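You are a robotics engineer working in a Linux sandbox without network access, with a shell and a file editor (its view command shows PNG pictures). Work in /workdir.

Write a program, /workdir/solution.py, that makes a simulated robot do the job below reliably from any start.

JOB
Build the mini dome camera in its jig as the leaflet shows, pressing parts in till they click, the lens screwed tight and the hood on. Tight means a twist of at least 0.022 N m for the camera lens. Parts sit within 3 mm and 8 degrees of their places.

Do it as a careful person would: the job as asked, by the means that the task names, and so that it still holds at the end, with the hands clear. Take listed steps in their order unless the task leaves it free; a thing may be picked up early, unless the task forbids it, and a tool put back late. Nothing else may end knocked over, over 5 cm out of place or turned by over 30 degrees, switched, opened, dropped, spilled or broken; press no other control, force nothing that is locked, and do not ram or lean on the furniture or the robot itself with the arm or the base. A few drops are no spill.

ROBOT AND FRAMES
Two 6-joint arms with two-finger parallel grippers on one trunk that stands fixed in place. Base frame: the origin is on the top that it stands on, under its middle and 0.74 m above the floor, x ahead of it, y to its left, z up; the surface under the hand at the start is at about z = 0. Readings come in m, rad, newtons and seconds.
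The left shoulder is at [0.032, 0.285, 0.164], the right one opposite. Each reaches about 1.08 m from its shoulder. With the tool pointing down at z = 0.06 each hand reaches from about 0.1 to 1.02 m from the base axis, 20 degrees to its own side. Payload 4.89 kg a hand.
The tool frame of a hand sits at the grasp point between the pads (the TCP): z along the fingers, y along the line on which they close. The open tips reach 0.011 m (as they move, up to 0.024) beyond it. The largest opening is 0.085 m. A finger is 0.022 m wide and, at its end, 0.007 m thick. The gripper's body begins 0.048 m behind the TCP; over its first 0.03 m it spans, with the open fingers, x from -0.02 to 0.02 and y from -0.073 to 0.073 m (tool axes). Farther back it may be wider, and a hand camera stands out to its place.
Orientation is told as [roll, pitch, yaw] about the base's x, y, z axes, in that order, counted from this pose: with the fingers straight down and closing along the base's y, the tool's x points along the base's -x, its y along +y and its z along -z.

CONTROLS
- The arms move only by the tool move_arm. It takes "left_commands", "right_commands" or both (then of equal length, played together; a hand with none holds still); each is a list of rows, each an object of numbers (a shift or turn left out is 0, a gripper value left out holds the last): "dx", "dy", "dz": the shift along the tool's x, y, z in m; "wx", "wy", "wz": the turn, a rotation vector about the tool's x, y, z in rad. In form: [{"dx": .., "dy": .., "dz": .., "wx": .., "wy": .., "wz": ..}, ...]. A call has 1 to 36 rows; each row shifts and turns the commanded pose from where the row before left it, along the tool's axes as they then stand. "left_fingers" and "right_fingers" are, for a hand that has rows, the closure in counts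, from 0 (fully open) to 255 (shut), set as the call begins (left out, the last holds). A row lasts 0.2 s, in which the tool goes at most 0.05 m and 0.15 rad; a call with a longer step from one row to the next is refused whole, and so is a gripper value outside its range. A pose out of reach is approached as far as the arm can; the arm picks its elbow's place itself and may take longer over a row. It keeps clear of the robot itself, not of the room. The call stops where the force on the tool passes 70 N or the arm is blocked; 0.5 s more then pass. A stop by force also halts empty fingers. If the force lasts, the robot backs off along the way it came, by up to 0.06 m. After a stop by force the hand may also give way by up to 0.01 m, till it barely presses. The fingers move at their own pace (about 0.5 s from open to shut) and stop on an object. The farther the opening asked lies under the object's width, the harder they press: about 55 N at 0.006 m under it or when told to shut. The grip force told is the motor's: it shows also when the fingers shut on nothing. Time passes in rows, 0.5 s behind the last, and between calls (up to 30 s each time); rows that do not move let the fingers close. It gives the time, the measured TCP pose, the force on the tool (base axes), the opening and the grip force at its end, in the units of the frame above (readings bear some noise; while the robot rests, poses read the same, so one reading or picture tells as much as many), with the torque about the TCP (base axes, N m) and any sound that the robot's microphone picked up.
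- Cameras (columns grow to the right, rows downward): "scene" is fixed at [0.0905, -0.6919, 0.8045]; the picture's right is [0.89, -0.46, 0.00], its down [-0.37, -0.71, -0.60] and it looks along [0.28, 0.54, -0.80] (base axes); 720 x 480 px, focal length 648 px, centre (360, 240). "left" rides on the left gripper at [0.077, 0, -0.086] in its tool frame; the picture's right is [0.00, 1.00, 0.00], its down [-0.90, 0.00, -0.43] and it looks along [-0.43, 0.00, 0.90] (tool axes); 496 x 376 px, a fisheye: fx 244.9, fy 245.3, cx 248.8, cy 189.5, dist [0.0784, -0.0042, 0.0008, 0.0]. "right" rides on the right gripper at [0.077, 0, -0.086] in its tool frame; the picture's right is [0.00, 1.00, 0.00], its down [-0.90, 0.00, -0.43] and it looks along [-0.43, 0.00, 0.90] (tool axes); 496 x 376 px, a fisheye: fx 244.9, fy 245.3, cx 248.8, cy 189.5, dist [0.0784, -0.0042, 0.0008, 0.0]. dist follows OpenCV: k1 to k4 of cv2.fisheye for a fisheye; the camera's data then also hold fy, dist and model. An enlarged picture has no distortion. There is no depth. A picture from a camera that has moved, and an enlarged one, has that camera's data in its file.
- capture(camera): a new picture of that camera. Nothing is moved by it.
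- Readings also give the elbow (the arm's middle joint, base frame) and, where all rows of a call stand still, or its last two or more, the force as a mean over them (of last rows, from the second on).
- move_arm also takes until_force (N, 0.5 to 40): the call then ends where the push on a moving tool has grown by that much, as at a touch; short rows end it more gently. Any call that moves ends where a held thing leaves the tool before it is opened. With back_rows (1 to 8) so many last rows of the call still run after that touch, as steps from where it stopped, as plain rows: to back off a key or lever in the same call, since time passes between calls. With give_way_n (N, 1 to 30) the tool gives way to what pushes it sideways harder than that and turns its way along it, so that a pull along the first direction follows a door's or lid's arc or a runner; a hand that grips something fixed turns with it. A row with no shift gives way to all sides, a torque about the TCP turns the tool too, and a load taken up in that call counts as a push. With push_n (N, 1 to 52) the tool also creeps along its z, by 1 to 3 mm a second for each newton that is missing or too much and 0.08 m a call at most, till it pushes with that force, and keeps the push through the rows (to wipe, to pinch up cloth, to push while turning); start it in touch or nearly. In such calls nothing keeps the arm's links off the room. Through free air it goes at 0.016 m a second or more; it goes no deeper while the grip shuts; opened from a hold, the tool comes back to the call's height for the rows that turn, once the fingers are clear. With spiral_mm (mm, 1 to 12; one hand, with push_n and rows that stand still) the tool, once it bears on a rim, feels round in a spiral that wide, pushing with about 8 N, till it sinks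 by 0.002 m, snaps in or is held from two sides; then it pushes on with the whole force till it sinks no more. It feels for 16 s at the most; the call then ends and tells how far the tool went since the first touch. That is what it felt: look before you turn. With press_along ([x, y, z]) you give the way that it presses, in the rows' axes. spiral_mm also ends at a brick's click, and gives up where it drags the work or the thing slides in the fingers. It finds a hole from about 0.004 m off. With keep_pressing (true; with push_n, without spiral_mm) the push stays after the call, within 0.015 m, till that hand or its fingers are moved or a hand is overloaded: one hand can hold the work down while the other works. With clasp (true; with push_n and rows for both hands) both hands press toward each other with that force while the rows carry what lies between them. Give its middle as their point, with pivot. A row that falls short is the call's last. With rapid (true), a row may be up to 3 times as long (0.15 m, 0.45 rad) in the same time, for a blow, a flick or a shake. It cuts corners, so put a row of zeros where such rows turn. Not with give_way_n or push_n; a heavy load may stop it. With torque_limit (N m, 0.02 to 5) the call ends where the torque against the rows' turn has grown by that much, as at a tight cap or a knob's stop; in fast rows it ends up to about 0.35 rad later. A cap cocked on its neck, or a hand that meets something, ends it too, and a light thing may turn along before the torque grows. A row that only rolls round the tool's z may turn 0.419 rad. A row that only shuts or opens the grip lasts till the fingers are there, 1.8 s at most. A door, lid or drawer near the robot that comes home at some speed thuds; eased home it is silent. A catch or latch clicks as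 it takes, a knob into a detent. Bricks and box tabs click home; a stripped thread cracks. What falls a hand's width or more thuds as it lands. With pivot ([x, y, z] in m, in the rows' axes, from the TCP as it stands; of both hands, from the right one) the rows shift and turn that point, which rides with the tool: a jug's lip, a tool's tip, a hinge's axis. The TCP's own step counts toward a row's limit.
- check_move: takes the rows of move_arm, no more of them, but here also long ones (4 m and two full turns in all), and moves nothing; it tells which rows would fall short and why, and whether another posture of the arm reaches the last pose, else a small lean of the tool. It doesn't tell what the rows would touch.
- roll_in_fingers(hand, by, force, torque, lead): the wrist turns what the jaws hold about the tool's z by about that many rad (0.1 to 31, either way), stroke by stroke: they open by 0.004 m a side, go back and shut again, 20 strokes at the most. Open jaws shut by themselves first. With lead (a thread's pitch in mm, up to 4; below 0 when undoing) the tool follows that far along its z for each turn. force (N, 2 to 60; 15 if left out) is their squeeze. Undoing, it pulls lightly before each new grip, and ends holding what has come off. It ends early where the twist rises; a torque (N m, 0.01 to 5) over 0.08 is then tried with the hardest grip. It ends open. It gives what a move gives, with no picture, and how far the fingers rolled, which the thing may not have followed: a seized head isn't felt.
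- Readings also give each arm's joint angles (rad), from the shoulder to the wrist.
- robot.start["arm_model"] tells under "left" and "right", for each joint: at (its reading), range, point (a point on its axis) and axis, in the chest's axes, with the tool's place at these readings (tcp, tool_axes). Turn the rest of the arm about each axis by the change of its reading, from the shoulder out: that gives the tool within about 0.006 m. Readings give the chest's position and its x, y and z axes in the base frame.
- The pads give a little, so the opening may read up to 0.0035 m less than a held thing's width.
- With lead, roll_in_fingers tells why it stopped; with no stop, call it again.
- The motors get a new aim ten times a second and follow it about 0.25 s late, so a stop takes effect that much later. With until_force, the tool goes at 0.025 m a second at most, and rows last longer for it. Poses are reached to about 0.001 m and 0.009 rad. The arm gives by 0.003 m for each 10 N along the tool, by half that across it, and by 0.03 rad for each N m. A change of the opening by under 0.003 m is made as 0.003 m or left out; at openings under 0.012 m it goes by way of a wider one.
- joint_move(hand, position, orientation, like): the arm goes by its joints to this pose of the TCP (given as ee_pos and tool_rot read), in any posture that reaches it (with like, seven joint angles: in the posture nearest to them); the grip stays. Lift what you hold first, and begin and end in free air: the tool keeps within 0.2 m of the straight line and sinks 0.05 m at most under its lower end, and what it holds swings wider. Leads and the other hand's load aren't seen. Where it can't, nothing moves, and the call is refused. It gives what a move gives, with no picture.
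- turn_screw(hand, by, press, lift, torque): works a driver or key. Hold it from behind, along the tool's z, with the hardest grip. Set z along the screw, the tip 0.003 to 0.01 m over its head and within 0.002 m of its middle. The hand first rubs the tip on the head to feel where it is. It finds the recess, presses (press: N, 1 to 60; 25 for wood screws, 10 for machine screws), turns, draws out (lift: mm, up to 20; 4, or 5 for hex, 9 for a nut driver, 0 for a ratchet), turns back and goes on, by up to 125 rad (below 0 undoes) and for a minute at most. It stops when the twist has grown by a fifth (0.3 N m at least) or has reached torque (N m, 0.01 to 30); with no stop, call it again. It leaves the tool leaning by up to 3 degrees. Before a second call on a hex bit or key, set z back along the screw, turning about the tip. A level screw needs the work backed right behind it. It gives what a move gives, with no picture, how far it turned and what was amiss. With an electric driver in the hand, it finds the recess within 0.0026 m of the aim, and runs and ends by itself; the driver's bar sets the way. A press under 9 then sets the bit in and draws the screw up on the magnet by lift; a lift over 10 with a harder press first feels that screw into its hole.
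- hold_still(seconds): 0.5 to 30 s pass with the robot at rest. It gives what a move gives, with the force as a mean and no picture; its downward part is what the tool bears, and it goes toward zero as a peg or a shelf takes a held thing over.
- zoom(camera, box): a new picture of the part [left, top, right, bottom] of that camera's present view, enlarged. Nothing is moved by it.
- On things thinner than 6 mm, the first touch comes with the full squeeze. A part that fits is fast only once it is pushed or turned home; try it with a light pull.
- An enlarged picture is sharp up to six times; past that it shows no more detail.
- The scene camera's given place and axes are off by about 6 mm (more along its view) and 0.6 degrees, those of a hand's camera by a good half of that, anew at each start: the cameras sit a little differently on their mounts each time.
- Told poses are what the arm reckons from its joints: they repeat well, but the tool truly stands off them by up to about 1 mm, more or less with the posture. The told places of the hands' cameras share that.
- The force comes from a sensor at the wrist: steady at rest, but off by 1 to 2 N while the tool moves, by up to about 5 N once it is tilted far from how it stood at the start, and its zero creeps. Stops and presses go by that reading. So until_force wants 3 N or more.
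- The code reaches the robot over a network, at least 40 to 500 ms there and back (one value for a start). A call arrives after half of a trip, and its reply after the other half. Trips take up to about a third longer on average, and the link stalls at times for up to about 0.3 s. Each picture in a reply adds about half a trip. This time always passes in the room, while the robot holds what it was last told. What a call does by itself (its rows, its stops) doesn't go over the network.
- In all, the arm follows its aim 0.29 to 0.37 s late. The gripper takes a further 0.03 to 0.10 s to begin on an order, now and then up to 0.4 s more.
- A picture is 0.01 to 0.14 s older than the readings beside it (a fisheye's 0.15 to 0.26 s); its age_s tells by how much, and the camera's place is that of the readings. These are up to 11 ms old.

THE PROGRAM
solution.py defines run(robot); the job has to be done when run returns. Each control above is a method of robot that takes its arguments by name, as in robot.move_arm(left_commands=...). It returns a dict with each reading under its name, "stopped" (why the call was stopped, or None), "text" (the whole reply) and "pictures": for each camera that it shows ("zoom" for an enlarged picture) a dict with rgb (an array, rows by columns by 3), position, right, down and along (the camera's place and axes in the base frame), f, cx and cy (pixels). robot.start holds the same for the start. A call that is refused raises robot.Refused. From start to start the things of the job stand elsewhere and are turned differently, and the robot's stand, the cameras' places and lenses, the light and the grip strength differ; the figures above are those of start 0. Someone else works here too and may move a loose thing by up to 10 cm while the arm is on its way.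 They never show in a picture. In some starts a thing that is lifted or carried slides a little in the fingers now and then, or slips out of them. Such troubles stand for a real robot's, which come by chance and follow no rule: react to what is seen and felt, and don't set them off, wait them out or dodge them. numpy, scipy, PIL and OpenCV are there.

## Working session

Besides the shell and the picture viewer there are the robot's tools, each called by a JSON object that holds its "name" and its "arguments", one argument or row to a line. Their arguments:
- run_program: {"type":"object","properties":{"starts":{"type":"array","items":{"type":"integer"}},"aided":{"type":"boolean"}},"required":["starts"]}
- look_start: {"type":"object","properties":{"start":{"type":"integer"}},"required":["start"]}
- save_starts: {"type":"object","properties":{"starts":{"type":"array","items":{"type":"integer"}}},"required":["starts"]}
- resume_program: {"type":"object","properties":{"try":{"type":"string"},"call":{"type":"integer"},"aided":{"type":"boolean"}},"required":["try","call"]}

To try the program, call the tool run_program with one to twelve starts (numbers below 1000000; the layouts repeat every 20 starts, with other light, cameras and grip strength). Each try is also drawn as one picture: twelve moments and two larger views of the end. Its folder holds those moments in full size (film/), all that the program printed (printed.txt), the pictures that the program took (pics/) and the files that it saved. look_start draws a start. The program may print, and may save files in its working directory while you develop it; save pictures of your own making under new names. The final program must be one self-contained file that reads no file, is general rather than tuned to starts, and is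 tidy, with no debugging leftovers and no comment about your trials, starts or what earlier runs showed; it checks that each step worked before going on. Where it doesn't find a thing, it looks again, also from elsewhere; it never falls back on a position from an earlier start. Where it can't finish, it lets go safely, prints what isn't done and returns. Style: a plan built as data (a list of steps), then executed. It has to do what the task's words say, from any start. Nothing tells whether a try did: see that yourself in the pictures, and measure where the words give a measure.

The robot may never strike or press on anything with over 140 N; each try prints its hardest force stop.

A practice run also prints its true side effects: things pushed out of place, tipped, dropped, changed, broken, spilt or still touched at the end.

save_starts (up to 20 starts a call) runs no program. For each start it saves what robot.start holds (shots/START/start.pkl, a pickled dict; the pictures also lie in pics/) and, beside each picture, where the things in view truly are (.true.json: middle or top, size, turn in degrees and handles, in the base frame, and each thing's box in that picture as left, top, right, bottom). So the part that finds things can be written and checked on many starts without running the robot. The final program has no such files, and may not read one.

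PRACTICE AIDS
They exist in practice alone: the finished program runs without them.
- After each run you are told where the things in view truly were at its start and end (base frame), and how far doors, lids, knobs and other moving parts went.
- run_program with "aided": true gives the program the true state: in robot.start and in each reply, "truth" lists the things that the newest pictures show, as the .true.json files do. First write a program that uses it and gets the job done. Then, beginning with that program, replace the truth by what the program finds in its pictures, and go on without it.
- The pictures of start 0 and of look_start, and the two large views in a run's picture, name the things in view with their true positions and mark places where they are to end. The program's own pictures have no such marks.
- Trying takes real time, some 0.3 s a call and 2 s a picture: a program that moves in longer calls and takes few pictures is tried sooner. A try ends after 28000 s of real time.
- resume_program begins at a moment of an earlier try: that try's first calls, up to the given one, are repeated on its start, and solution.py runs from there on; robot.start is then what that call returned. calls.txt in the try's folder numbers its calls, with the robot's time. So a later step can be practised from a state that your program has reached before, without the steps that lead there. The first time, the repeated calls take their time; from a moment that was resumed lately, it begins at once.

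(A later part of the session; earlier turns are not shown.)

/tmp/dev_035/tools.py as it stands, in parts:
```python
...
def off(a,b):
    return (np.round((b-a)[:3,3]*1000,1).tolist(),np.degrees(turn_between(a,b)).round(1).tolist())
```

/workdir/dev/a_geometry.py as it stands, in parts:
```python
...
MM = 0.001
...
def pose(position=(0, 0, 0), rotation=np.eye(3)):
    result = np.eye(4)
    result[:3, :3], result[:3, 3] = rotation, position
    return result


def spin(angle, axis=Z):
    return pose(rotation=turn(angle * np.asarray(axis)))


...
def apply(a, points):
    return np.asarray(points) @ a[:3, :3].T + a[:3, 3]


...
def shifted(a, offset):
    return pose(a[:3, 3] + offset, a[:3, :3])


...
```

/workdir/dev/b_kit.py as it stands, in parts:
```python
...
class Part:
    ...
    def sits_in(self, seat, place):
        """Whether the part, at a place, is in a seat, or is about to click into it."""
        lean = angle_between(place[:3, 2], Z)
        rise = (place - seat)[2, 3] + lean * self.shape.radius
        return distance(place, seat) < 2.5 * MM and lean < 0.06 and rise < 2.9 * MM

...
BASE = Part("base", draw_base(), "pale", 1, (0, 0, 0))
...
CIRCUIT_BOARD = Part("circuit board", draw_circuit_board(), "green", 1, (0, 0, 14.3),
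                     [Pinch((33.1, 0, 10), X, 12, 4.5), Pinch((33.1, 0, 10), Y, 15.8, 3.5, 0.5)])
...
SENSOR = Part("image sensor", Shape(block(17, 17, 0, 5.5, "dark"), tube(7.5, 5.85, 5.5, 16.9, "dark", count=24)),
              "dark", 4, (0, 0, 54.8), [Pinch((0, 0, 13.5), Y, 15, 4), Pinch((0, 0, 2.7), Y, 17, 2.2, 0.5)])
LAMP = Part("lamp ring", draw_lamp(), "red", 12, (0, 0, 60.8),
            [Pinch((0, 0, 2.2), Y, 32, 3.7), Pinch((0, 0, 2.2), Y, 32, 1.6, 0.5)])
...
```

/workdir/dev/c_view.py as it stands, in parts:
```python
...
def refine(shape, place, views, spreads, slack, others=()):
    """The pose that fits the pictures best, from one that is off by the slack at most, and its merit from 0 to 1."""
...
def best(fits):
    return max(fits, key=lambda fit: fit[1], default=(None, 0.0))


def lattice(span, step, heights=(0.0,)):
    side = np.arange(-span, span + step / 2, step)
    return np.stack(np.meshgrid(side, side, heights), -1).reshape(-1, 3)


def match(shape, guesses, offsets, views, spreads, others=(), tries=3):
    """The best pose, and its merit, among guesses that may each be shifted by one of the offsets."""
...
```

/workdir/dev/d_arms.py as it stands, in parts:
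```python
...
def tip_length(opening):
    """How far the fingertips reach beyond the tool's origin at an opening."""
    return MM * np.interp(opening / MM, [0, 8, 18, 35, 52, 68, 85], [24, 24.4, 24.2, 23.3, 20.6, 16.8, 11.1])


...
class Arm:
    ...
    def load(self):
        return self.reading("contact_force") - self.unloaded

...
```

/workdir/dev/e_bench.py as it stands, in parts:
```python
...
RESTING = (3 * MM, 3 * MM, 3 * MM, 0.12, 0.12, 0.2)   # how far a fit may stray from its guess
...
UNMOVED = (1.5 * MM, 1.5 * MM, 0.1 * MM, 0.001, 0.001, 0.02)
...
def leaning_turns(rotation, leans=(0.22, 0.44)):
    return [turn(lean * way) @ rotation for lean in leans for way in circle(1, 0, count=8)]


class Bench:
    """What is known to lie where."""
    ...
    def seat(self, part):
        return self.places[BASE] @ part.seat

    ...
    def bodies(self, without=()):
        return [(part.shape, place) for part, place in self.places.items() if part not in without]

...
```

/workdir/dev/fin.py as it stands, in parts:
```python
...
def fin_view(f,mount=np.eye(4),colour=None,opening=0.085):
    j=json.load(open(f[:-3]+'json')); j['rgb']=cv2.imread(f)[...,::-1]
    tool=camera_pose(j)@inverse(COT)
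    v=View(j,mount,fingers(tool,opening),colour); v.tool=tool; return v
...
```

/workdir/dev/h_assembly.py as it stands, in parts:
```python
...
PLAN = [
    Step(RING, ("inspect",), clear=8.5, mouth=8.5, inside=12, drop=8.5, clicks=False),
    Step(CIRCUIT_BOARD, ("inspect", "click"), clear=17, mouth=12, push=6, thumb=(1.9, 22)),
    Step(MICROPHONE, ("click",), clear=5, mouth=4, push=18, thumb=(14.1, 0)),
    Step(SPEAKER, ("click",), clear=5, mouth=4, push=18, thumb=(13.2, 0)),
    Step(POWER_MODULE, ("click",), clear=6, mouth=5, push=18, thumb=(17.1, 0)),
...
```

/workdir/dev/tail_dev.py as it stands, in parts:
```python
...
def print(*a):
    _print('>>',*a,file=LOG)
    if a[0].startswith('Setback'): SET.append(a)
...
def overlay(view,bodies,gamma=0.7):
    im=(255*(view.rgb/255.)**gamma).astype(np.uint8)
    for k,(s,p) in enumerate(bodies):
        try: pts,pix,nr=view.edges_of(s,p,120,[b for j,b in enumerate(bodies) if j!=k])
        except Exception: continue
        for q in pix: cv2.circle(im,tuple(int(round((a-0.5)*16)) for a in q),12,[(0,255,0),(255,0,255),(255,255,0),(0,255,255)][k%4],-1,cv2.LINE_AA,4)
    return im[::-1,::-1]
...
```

View /tmp/o.png

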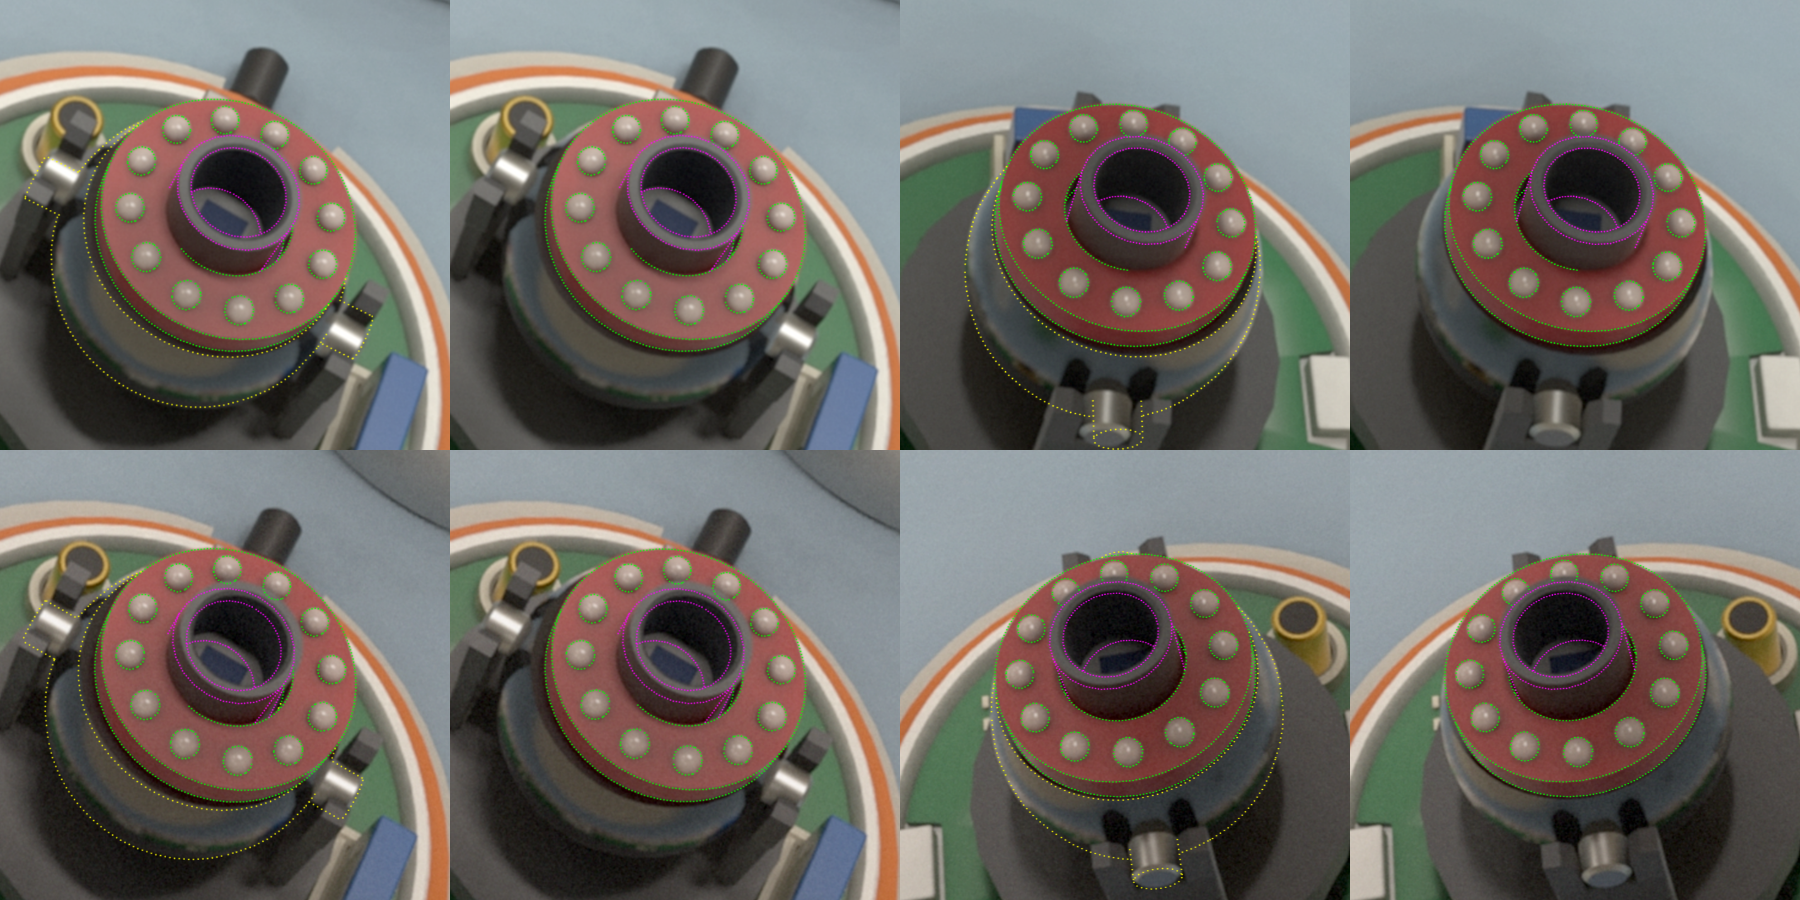

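```bash
cd /workdir/dev; grep -n "def distance" -A3 a_geometry.py; grep -n "def feel_round" -A10 d_arms.py;  grep -n "def look" -A22 d_arms.py; awk '$4=="zoom"{printf "%s ",$1}' ../runs/062_start809/calls.txt; echo; awk '$4=="zoom"{printf "%s ",$1}' ../runs/062_start808/calls.txt; echo; cat > rep809c.py <<'E'
from fin import *
import pickle
tiles=[]
for run,h,kh,cb,ins,yaw in (('062_start809','left',402,403,(415,417),0.105),('062_start808','right',365,366,(379,381),0.02)):
    base,P,M,C=pickle.load(open(f'/tmp/{run}.pkl','rb'))
    v=fin_view(P[kh],M[h],C[h],0.031)
    g=pose(apply(v.tool,(tip_length(0.031)-0.0037+0.0022)*Z))
    held,m=match(LAMP.shape,[g@spin(a) for a in np.arange(0,.52,.1)],lattice(3*MM,.5*MM),[v],UNMOVED)
    print(run,'held',np.round(held[:3,3]*1000,1),round(m,2),'base',np.round(base[:3,3]*1000,1))
    vs=[fin_view(P[k],M[h],C[h]) for k in ins]
    print('lamp seen',np.round(refine(LAMP.shape,base@LAMP.seat,vs,RESTING,2*MM,[(SENSOR.shape,base@SENSOR.seat)])[0][:3,3]*1000,1))
    w=fin_view(P[cb],M[h],C[h],0.031)
    for dx,dy in ((0,0),(1.5,0),(-1.5,0),(0,1.5),(0,-1.5),(3,0),(-3,0),(0,3),(0,-3)):
      for y0 in (0,yaw):
        B=shifted(base@spin(y0),np.array([dx,dy,0])*MM)
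        others=[(BASE.shape,B)]+[(s.part.shape,B@s.part.seat) for s in PLAN[:8] if s.part is not CIRCUIT_BOARD]+[(LAMP.shape,held)]
        fits=[refine(CIRCUIT_BOARD.shape,B@CIRCUIT_BOARD.seat@spin(y),[w],UNMOVED,2.5*MM,others) for y in (0,-.06,.06,-.12,.12)]
        place,m=best([(fits[0][0],1.06*fits[0][1]),*fits[1:]])
        print(' ',dx,dy,y0,off(base@CIRCUIT_BOARD.seat,place),[round(float(f[1]),2) for f in fits])
        if (dx,dy)==(0,0): tiles.append(cv2.resize(overlay(w,[(CIRCUIT_BOARD.shape,place)]+others,2,crop=1.2),(800,800)))
cv2.imwrite('/tmp/o.png',np.vstack([np.hstack(tiles[i:i+2]) for i in (0,2)])[...,::-1])
E
python3 rep809c.py
```

```text
52:def distance(a, b):
53-    return float(np.linalg.norm(a[:3, 3] - b[:3, 3]))
54-
55-
204:    def feel_round(self):
205-        """Feels in a spiral for a hole below."""
206-        self.play([STILL] * 5, push_n=10, spiral_mm=3, press_along=(-self.tool[2, :3]).tolist())
207-
208-    def idle_twists(self):
209-        """What the wrist reads for the twist while the tool rolls to and fro in free air."""
210-        here, twists = self.tool, []
211-        for roll in [0.035, 0.0] * 6:
212-            self.move(here @ spin(roll))
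213-            twists.append(self.twist)
214-        return twists
216:    def look(self, point, radius):
217-        """An enlarged picture of what lies within the radius of a point."""
218-        ray = apply(inverse(self.tool @ self.camera_on_tool @ self.mount), point)
219-        off_axis = angle_between(ray, Z)
220-        bent = off_axis * (1 + sum(k * off_axis ** (2 * n + 2) for n, k in enumerate(self.lens["dist"])))
221-        middle = np.array([self.lens["cx"], self.lens["cy"]]) + self.lens["f"] * bent * unit(ray[:2])
222-        size = np.array(self.lens["rgb"].shape[1::-1])
223-        half = int(np.clip(self.lens["f"] * radius / np.linalg.norm(ray), 42, size[1] / 2 - 1))
224-        middle = np.clip(middle, half, size - half).astype(int)
225-        reply = self.call("zoom", camera=self.side, box=np.r_[middle - half, middle + half].tolist())
226-        return View(reply["pictures"]["zoom"], self.mount, [self.fingers], self.board_colour)
3 4 6 7 10 11 13 14 16 17 19 21 23 25 28 30 32 34 36 38 40 49 50 60 62 64 66 68 77 78 89 91 108 110 113 126 128 130 140 141 152 153 166 168 170 179 180 192 194 196 205 206 218 219 233 235 237 246 247 279 281 283 292 293 328 330 332 342 343 360 362 364 373 375 377 379 381 390 391 402 403 415 417 420 422 424 426 428 430 432 434 436 438 440 442 
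3 4 6 7 10 11 13 14 16 17 19 21 23 25 28 30 32 34 36 38 40 42 44 56 58 60 69 70 76 78 81 83 85 94 95 106 108 126 128 130 138 139 149 150 165 167 169 179 180 193 195 197 205 206 218 219 233 235 237 247 248 280 282 284 293 294 325 327 329 338 339 352 354 356 365 366 379 381 383 385 387 389 391 393 395 397 399 406 408 410 412 414 416 429 431 433 442 443 453 455 457 756 758 760 769 770 785 787 790 792 794 796 799 801 803 813 814 
062_start809 held [291.7 -20.1  94.7] 0.5 base [295.1 -20.7   8. ]
lamp seen [295.9 -21.7  69. ]
  0 0 0 ([0.5, 0.7, -0.0], [0.0, -0.0, 6.3]) [0.18, 0.16, 0.22, 0.16, 0.23]
  0 0 0.105 ([0.5, 0.7, -0.0], [0.0, -0.0, 6.2]) [0.24, 0.2, 0.21, 0.16, 0.17]
  1.5 0 0 ([0.5, 0.7, -0.0], [0.0, -0.0, 6.3]) [0.17, 0.14, 0.23, 0.14, 0.25]
  1.5 0 0.105 ([0.5, 0.6, -0.0], [0.0, -0.0, 6.2]) [0.24, 0.23, 0.22, 0.16, 0.16]
  -1.5 0 0 ([-0.6, 0.8, 0.0], [0.0, -0.0, 6.6]) [0.15, 0.15, 0.18, 0.12, 0.19]
  -1.5 0 0.105 ([-0.7, 0.7, 0.0], [0.0, 0.0, 6.1]) [0.17, 0.18, 0.16, 0.15, 0.16]
  0 1.5 0 ([0.5, 0.7, -0.0], [0.0, -0.0, 6.3]) [0.15, 0.15, 0.19, 0.12, 0.24]
  0 1.5 0.105 ([0.5, 0.6, -0.0], [-0.0, -0.0, 6.2]) [0.25, 0.18, 0.19, 0.15, 0.15]
  0 -1.5 0 ([-0.2, -1.1, 0.0], [0.0, -0.0, 3.7]) [0.15, 0.13, 0.18, 0.14, 0.16]
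  0 -1.5 0.105 ([0.4, 0.2, 0.0], [-0.0, 0.0, 6.0]) [0.18, 0.19, 0.17, 0.13, 0.13]
  3 0 0 ([0.6, 0.7, -0.0], [0.0, -0.0, 6.2]) [0.14, 0.14, 0.18, 0.13, 0.23]
  3 0 0.105 ([0.5, 0.7, -0.0], [0.0, -0.0, 6.1]) [0.23, 0.18, 0.17, 0.14, 0.13]
  -3 0 0 ([-1.1, 0.6, 0.0], [0.0, -0.0, 6.5]) [0.14, 0.13, 0.17, 0.12, 0.18]
  -3 0 0.105 ([-1.0, 0.8, 0.0], [0.0, -0.0, 9.0]) [0.15, 0.15, 0.18, 0.14, 0.12]
  0 3 0 ([-0.5, 2.0, 0.0], [-0.0, -0.0, 7.0]) [0.13, 0.14, 0.16, 0.11, 0.17]
  0 3 0.105 ([-0.6, 1.8, -0.0], [0.0, -0.0, 8.5]) [0.16, 0.14, 0.17, 0.14, 0.15]
  0 -3 0 ([0.1, -1.3, 0.0], [0.0, -0.0, 3.4]) [0.13, 0.13, 0.14, 0.12, 0.13]
  0 -3 0.105 ([-0.2, -1.2, -0.0], [0.0, -0.0, 8.2]) [0.14, 0.15, 0.15, 0.13, 0.13]
062_start808 held [293.1 -20.6  95.2] 0.52 base [295.  -19.8   8. ]
lamp seen [295.3 -20.5  68.1]
  0 0 0 ([0.0, -0.1, -0.0], [-0.0, 0.0, 0.2]) [0.27, 0.22, 0.25, 0.19, 0.19]
  0 0 0.02 ([0.0, -0.2, -0.0], [-0.0, 0.0, -0.0]) [0.24, 0.26, 0.23, 0.2, 0.18]
  1.5 0 0 ([0.0, -0.1, -0.0], [-0.0, 0.0, 0.2]) [0.27, 0.25, 0.26, 0.19, 0.17]
  1.5 0 0.02 ([0.0, -0.1, -0.0], [0.0, 0.0, 0.3]) [0.28, 0.28, 0.21, 0.19, 0.17]
  -1.5 0 0 ([-0.2, 0.1, 0.0], [-0.0, 0.0, 0.5]) [0.23, 0.17, 0.19, 0.13, 0.16]
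  -1.5 0 0.02 ([-0.3, 0.2, 0.0], [-0.0, 0.0, 0.7]) [0.23, 0.19, 0.18, 0.14, 0.16]
  0 1.5 0 ([-0.2, 0.1, 0.0], [-0.0, 0.0, 0.6]) [0.2, 0.18, 0.2, 0.14, 0.16]
  0 1.5 0.02 ([-0.4, 0.2, 0.0], [-0.0, 0.0, 0.8]) [0.21, 0.19, 0.2, 0.16, 0.16]
  0 -1.5 0 ([-0.0, -0.1, -0.0], [0.0, 0.0, 0.2]) [0.24, 0.22, 0.23, 0.16, 0.15]
  0 -1.5 0.02 ([-0.0, -0.1, -0.0], [0.0, 0.0, 0.4]) [0.24, 0.23, 0.18, 0.18, 0.15]
  3 0 0 ([3.2, 0.7, 0.0], [0.0, -0.0, 0.2]) [0.17, 0.16, 0.18, 0.13, 0.14]
  3 0 0.02 ([3.2, 0.6, 0.0], [0.0, -0.0, 0.4]) [0.17, 0.17, 0.15, 0.14, 0.15]
  -3 0 0 ([-1.1, 0.2, -0.0], [-0.0, -0.0, 0.5]) [0.18, 0.15, 0.16, 0.13, 0.15]
  -3 0 0.02 ([-1.0, 0.4, -0.0], [-0.0, -0.0, 1.2]) [0.18, 0.17, 0.16, 0.13, 0.15]
  0 3 0 ([-0.1, 1.9, 0.0], [-0.0, -0.0, 0.2]) [0.17, 0.15, 0.17, 0.12, 0.16]
  0 3 0.02 ([-0.1, 1.8, -0.0], [0.0, -0.0, 0.5]) [0.17, 0.15, 0.17, 0.13, 0.17]
  0 -3 0 ([-0.2, -2.1, 0.0], [-0.0, -0.0, 0.5]) [0.17, 0.18, 0.17, 0.17, 0.14]
  0 -3 0.02 ([-0.5, -1.8, -0.0], [-0.0, -0.0, -4.9]) [0.16, 0.19, 0.15, 0.19, 0.13]
```

View /tmp/o.png

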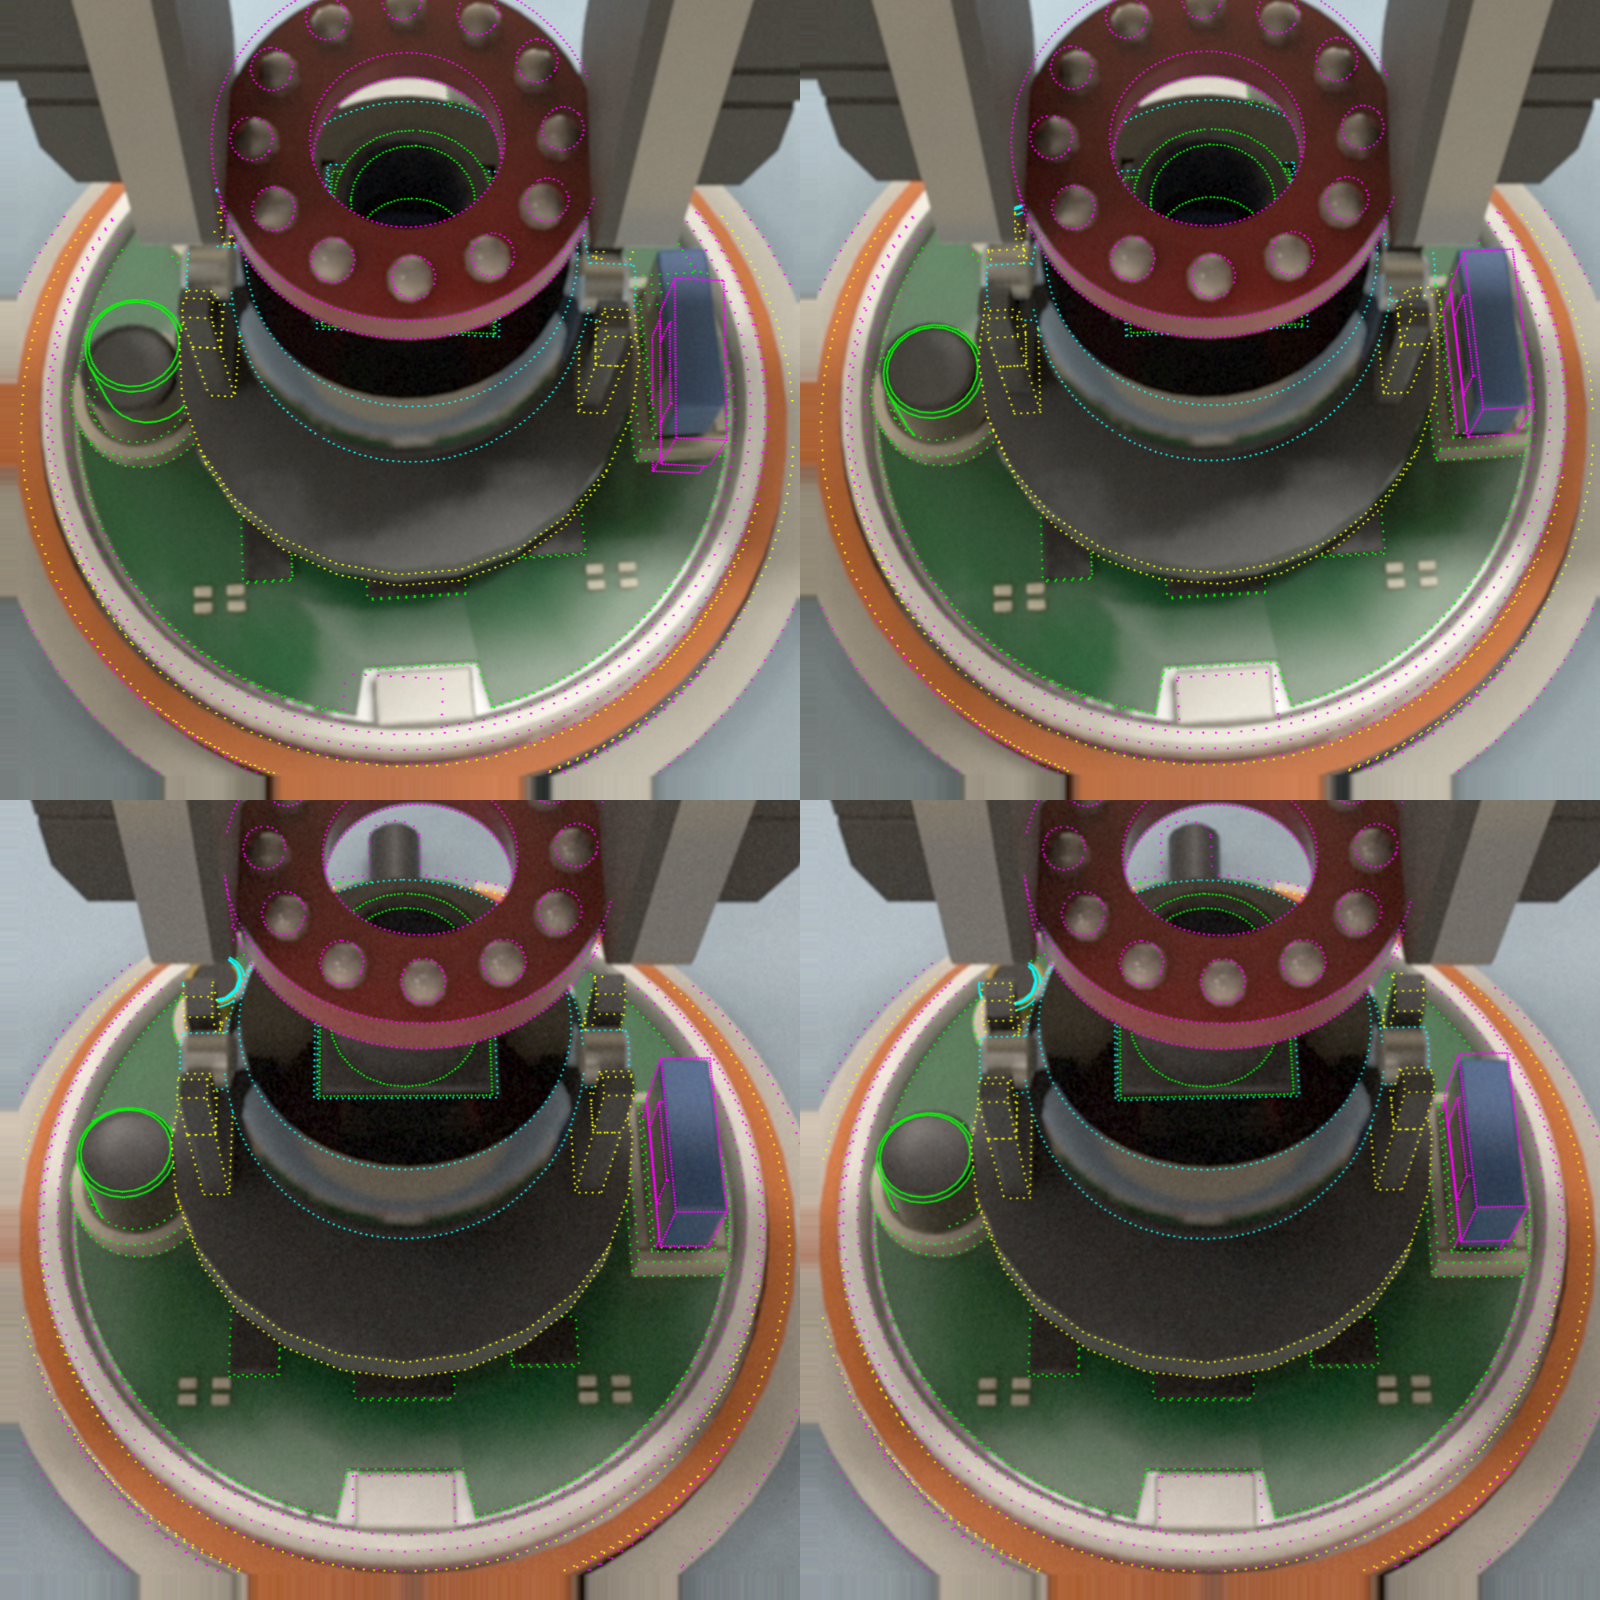

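```bash
cd /workdir/dev; cat > rep809d.py <<'E'
from fin import *
import pickle
for run,h,ins,d,yaw in (('062_start809','left',(415,417),(0.5,0.7),0.108),('062_start808','right',(379,381),(0,-0.1),0.003)):
    base,P,M,C=pickle.load(open(f'/tmp/{run}.pkl','rb'))
    for e in ((0,0),(0.2,0.2),(-0.2,0.2),(0,0.4),(0,-0.3)):
        B=shifted(base@spin(yaw),np.array([*np.add(d,e),0])*MM)
        vs=[fin_view(P[k],M[h],C[h]) for k in ins]
        b=Bench(); b.board=base
        for p in [BASE]+[s.part for s in PLAN[:9]]: b.places[p]=B@p.seat
        part=LAMP; step=PLAN[8]
        seat=b.places[part]; others=b.bodies(without=[part])
        seated = refine(part.shape, seat, vs, (MM, MM, MM, 0.015, 0.015, 0.1), 2 * MM, others)
        guesses = [pose(seat[:3, 3], rotation) for rotation in [seat[:3, :3], *leaning_turns(seat[:3, :3], (0.1, 0.3))]]
        offsets = lattice(8 * MM, MM, np.arange(0, step.mouth + 4, 2) * MM)
        astray, merit = match(part.shape, guesses, offsets, vs, RESTING, others)
        print(run,e,'seated',off(seat,seated[0]),round(seated[1],2),part.sits_in(seat,seated[0]),'astray',off(seat,astray),round(merit,2),part.sits_in(seat,astray))
E
python3 rep809d.py; sed -n 1,60p d_arms.py
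```

```text
062_start809 (0, 0) seated ([-0.0, -0.1, 0.3], [-0.1, -0.1, 3.2]) 0.43 True astray ([0.3, -1.8, 0.2], [-0.2, -0.0, -4.5]) 0.77 True
062_start809 (0.2, 0.2) seated ([-0.3, -0.3, 0.8], [0.1, -0.2, 3.4]) 0.46 True astray ([0.1, -2.0, 0.1], [-0.2, -0.0, -4.5]) 0.76 True
062_start809 (-0.2, 0.2) seated ([0.0, -0.4, 0.5], [0.1, -0.1, 2.9]) 0.45 True astray ([0.5, -2.0, 0.2], [-0.2, -0.0, -4.5]) 0.76 True
062_start809 (0, 0.4) seated ([-0.1, -0.5, 0.9], [0.1, -0.2, 3.3]) 0.46 True astray ([0.3, -2.2, 0.2], [-0.2, -0.0, -4.5]) 0.76 True
062_start809 (0, -0.3) seated ([-0.1, -0.2, -0.4], [-0.3, 0.2, 2.8]) 0.43 True astray ([0.3, -1.5, 0.2], [-0.2, -0.1, -4.5]) 0.77 True
062_start808 (0, 0) seated ([0.3, -0.5, -0.9], [0.6, 0.1, -0.6]) 0.53 True astray ([0.6, -1.9, 1.5], [-0.2, 0.3, -0.6]) 0.75 False
062_start808 (0.2, 0.2) seated ([0.1, -0.4, -1.3], [0.7, 0.1, -0.6]) 0.53 True astray ([0.4, -2.1, 1.5], [-0.2, 0.2, -0.6]) 0.75 False
062_start808 (-0.2, 0.2) seated ([0.4, -0.3, -1.4], [0.7, 0.1, -0.6]) 0.53 True astray ([0.8, -2.1, 1.5], [-0.2, 0.2, -0.6]) 0.74 False
062_start808 (0, 0.4) seated ([0.2, -0.5, -1.4], [0.7, 0.2, -0.6]) 0.53 True astray ([0.6, -2.3, 1.5], [-0.3, 0.2, -0.6]) 0.74 False
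062_start808 (0, -0.3) seated ([0.5, -1.0, 0.5], [0.2, 0.1, -0.6]) 0.59 True astray ([0.6, -1.6, 1.5], [-0.2, 0.3, -0.6]) 0.75 True


# ---------------------------------------------------------------- the arms

ROW = ("dx", "dy", "dz", "wx", "wy", "wz")
STILL = {"dz": 0.0}
WRIST = -0.24 * Z     # in the tool's frame
ELBOW_ROOM = 0.26     # how far a wrist has to keep from the axis of either shoulder
WIDE_OPEN = 85 * MM
LIGHT, FIRM = 3.3 * MM, 7 * MM           # grips, by how far the fingers aim under a part's width
GIVE = MM * np.array([0.1, 0.1, 0.28])   # of an arm, for each newton across and along the tool


def tool_down(position, yaw=0.0):
    return pose(position, turn(yaw * Z) @ np.diag([-1.0, 1.0, -1.0]))


def tip_length(opening):
    """How far the fingertips reach beyond the tool's origin at an opening."""
    return MM * np.interp(opening / MM, [0, 8, 18, 35, 52, 68, 85], [24, 24.4, 24.2, 23.3, 20.6, 16.8, 11.1])


@cache
def hand_boxes(opening):
    """The gripper as boxes (low corner, high corner) in the tool's frame."""
    side, tip = opening / 2 / MM, tip_length(opening) / MM
    finger = [((-11, side, tip - 6), (11, side + 7, tip)), ((-11, side, tip - 42), (11, side + 13, tip - 6)),
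              ((-14, side + 2, tip - 62), (14, side + 31, tip - 40))]
    mirrored = [((low[0], -high[1], low[2]), (high[0], -low[1], high[2])) for low, high in finger]
    knuckles = 63 + 0.28 * side
    body = [((-20, -knuckles, -95), (20, knuckles, -46)), ((-40, -42, -310), (40, 42, -85)),
            ((-55, -30, -122), (-30, 30, -83)), ((38, -20, -135), (100, 20, -80))]
    return MM * np.array(finger + mirrored + body)


@cache
def hand_points(opening):
    """Points on the gripper's boxes, closest together on the fingertips."""
    clouds = []
    for number, (low, high) in enumerate(hand_boxes(opening)):
        spacing = 2.5 * MM if number in (0, 3) else 8 * MM if number < 6 else 25 * MM
        lines = [np.linspace(start, end, int((end - start) / spacing) + 2) for start, end in zip(low, high)]
        grid = np.stack(np.meshgrid(*lines), -1).reshape(-1, 3)
        clouds.append(grid[(np.isclose(grid, low) | np.isclose(grid, high)).sum(1) > 1])
    return np.vstack(clouds)


class Arm:
    """One arm: its kinematics, its readings and its straight moves."""

    def __init__(self, robot, readings, side):
        self.robot, self.readings, self.side = robot, readings, side
        self.sign = 1 if side == "left" else -1
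        model, real = readings["arm_model"][side], [0, 1, 3, 4, 5, 6]
        chest = pose(readings["chest position"], np.transpose(readings["chest axes"]))
        self.zero, self.limits = np.array(model["at"])[real], np.array(model["range"])[real]
        self.points = apply(chest, model["point"])[real]
        self.axes = unit(np.array(model["axis"])[real]) @ chest[:3, :3].T
        self.rest = chest @ pose(model["tcp"], Rotation.from_matrix(np.transpose(model["tool_axes"])).as_matrix())
        self.lens = readings["pictures"][side]
```

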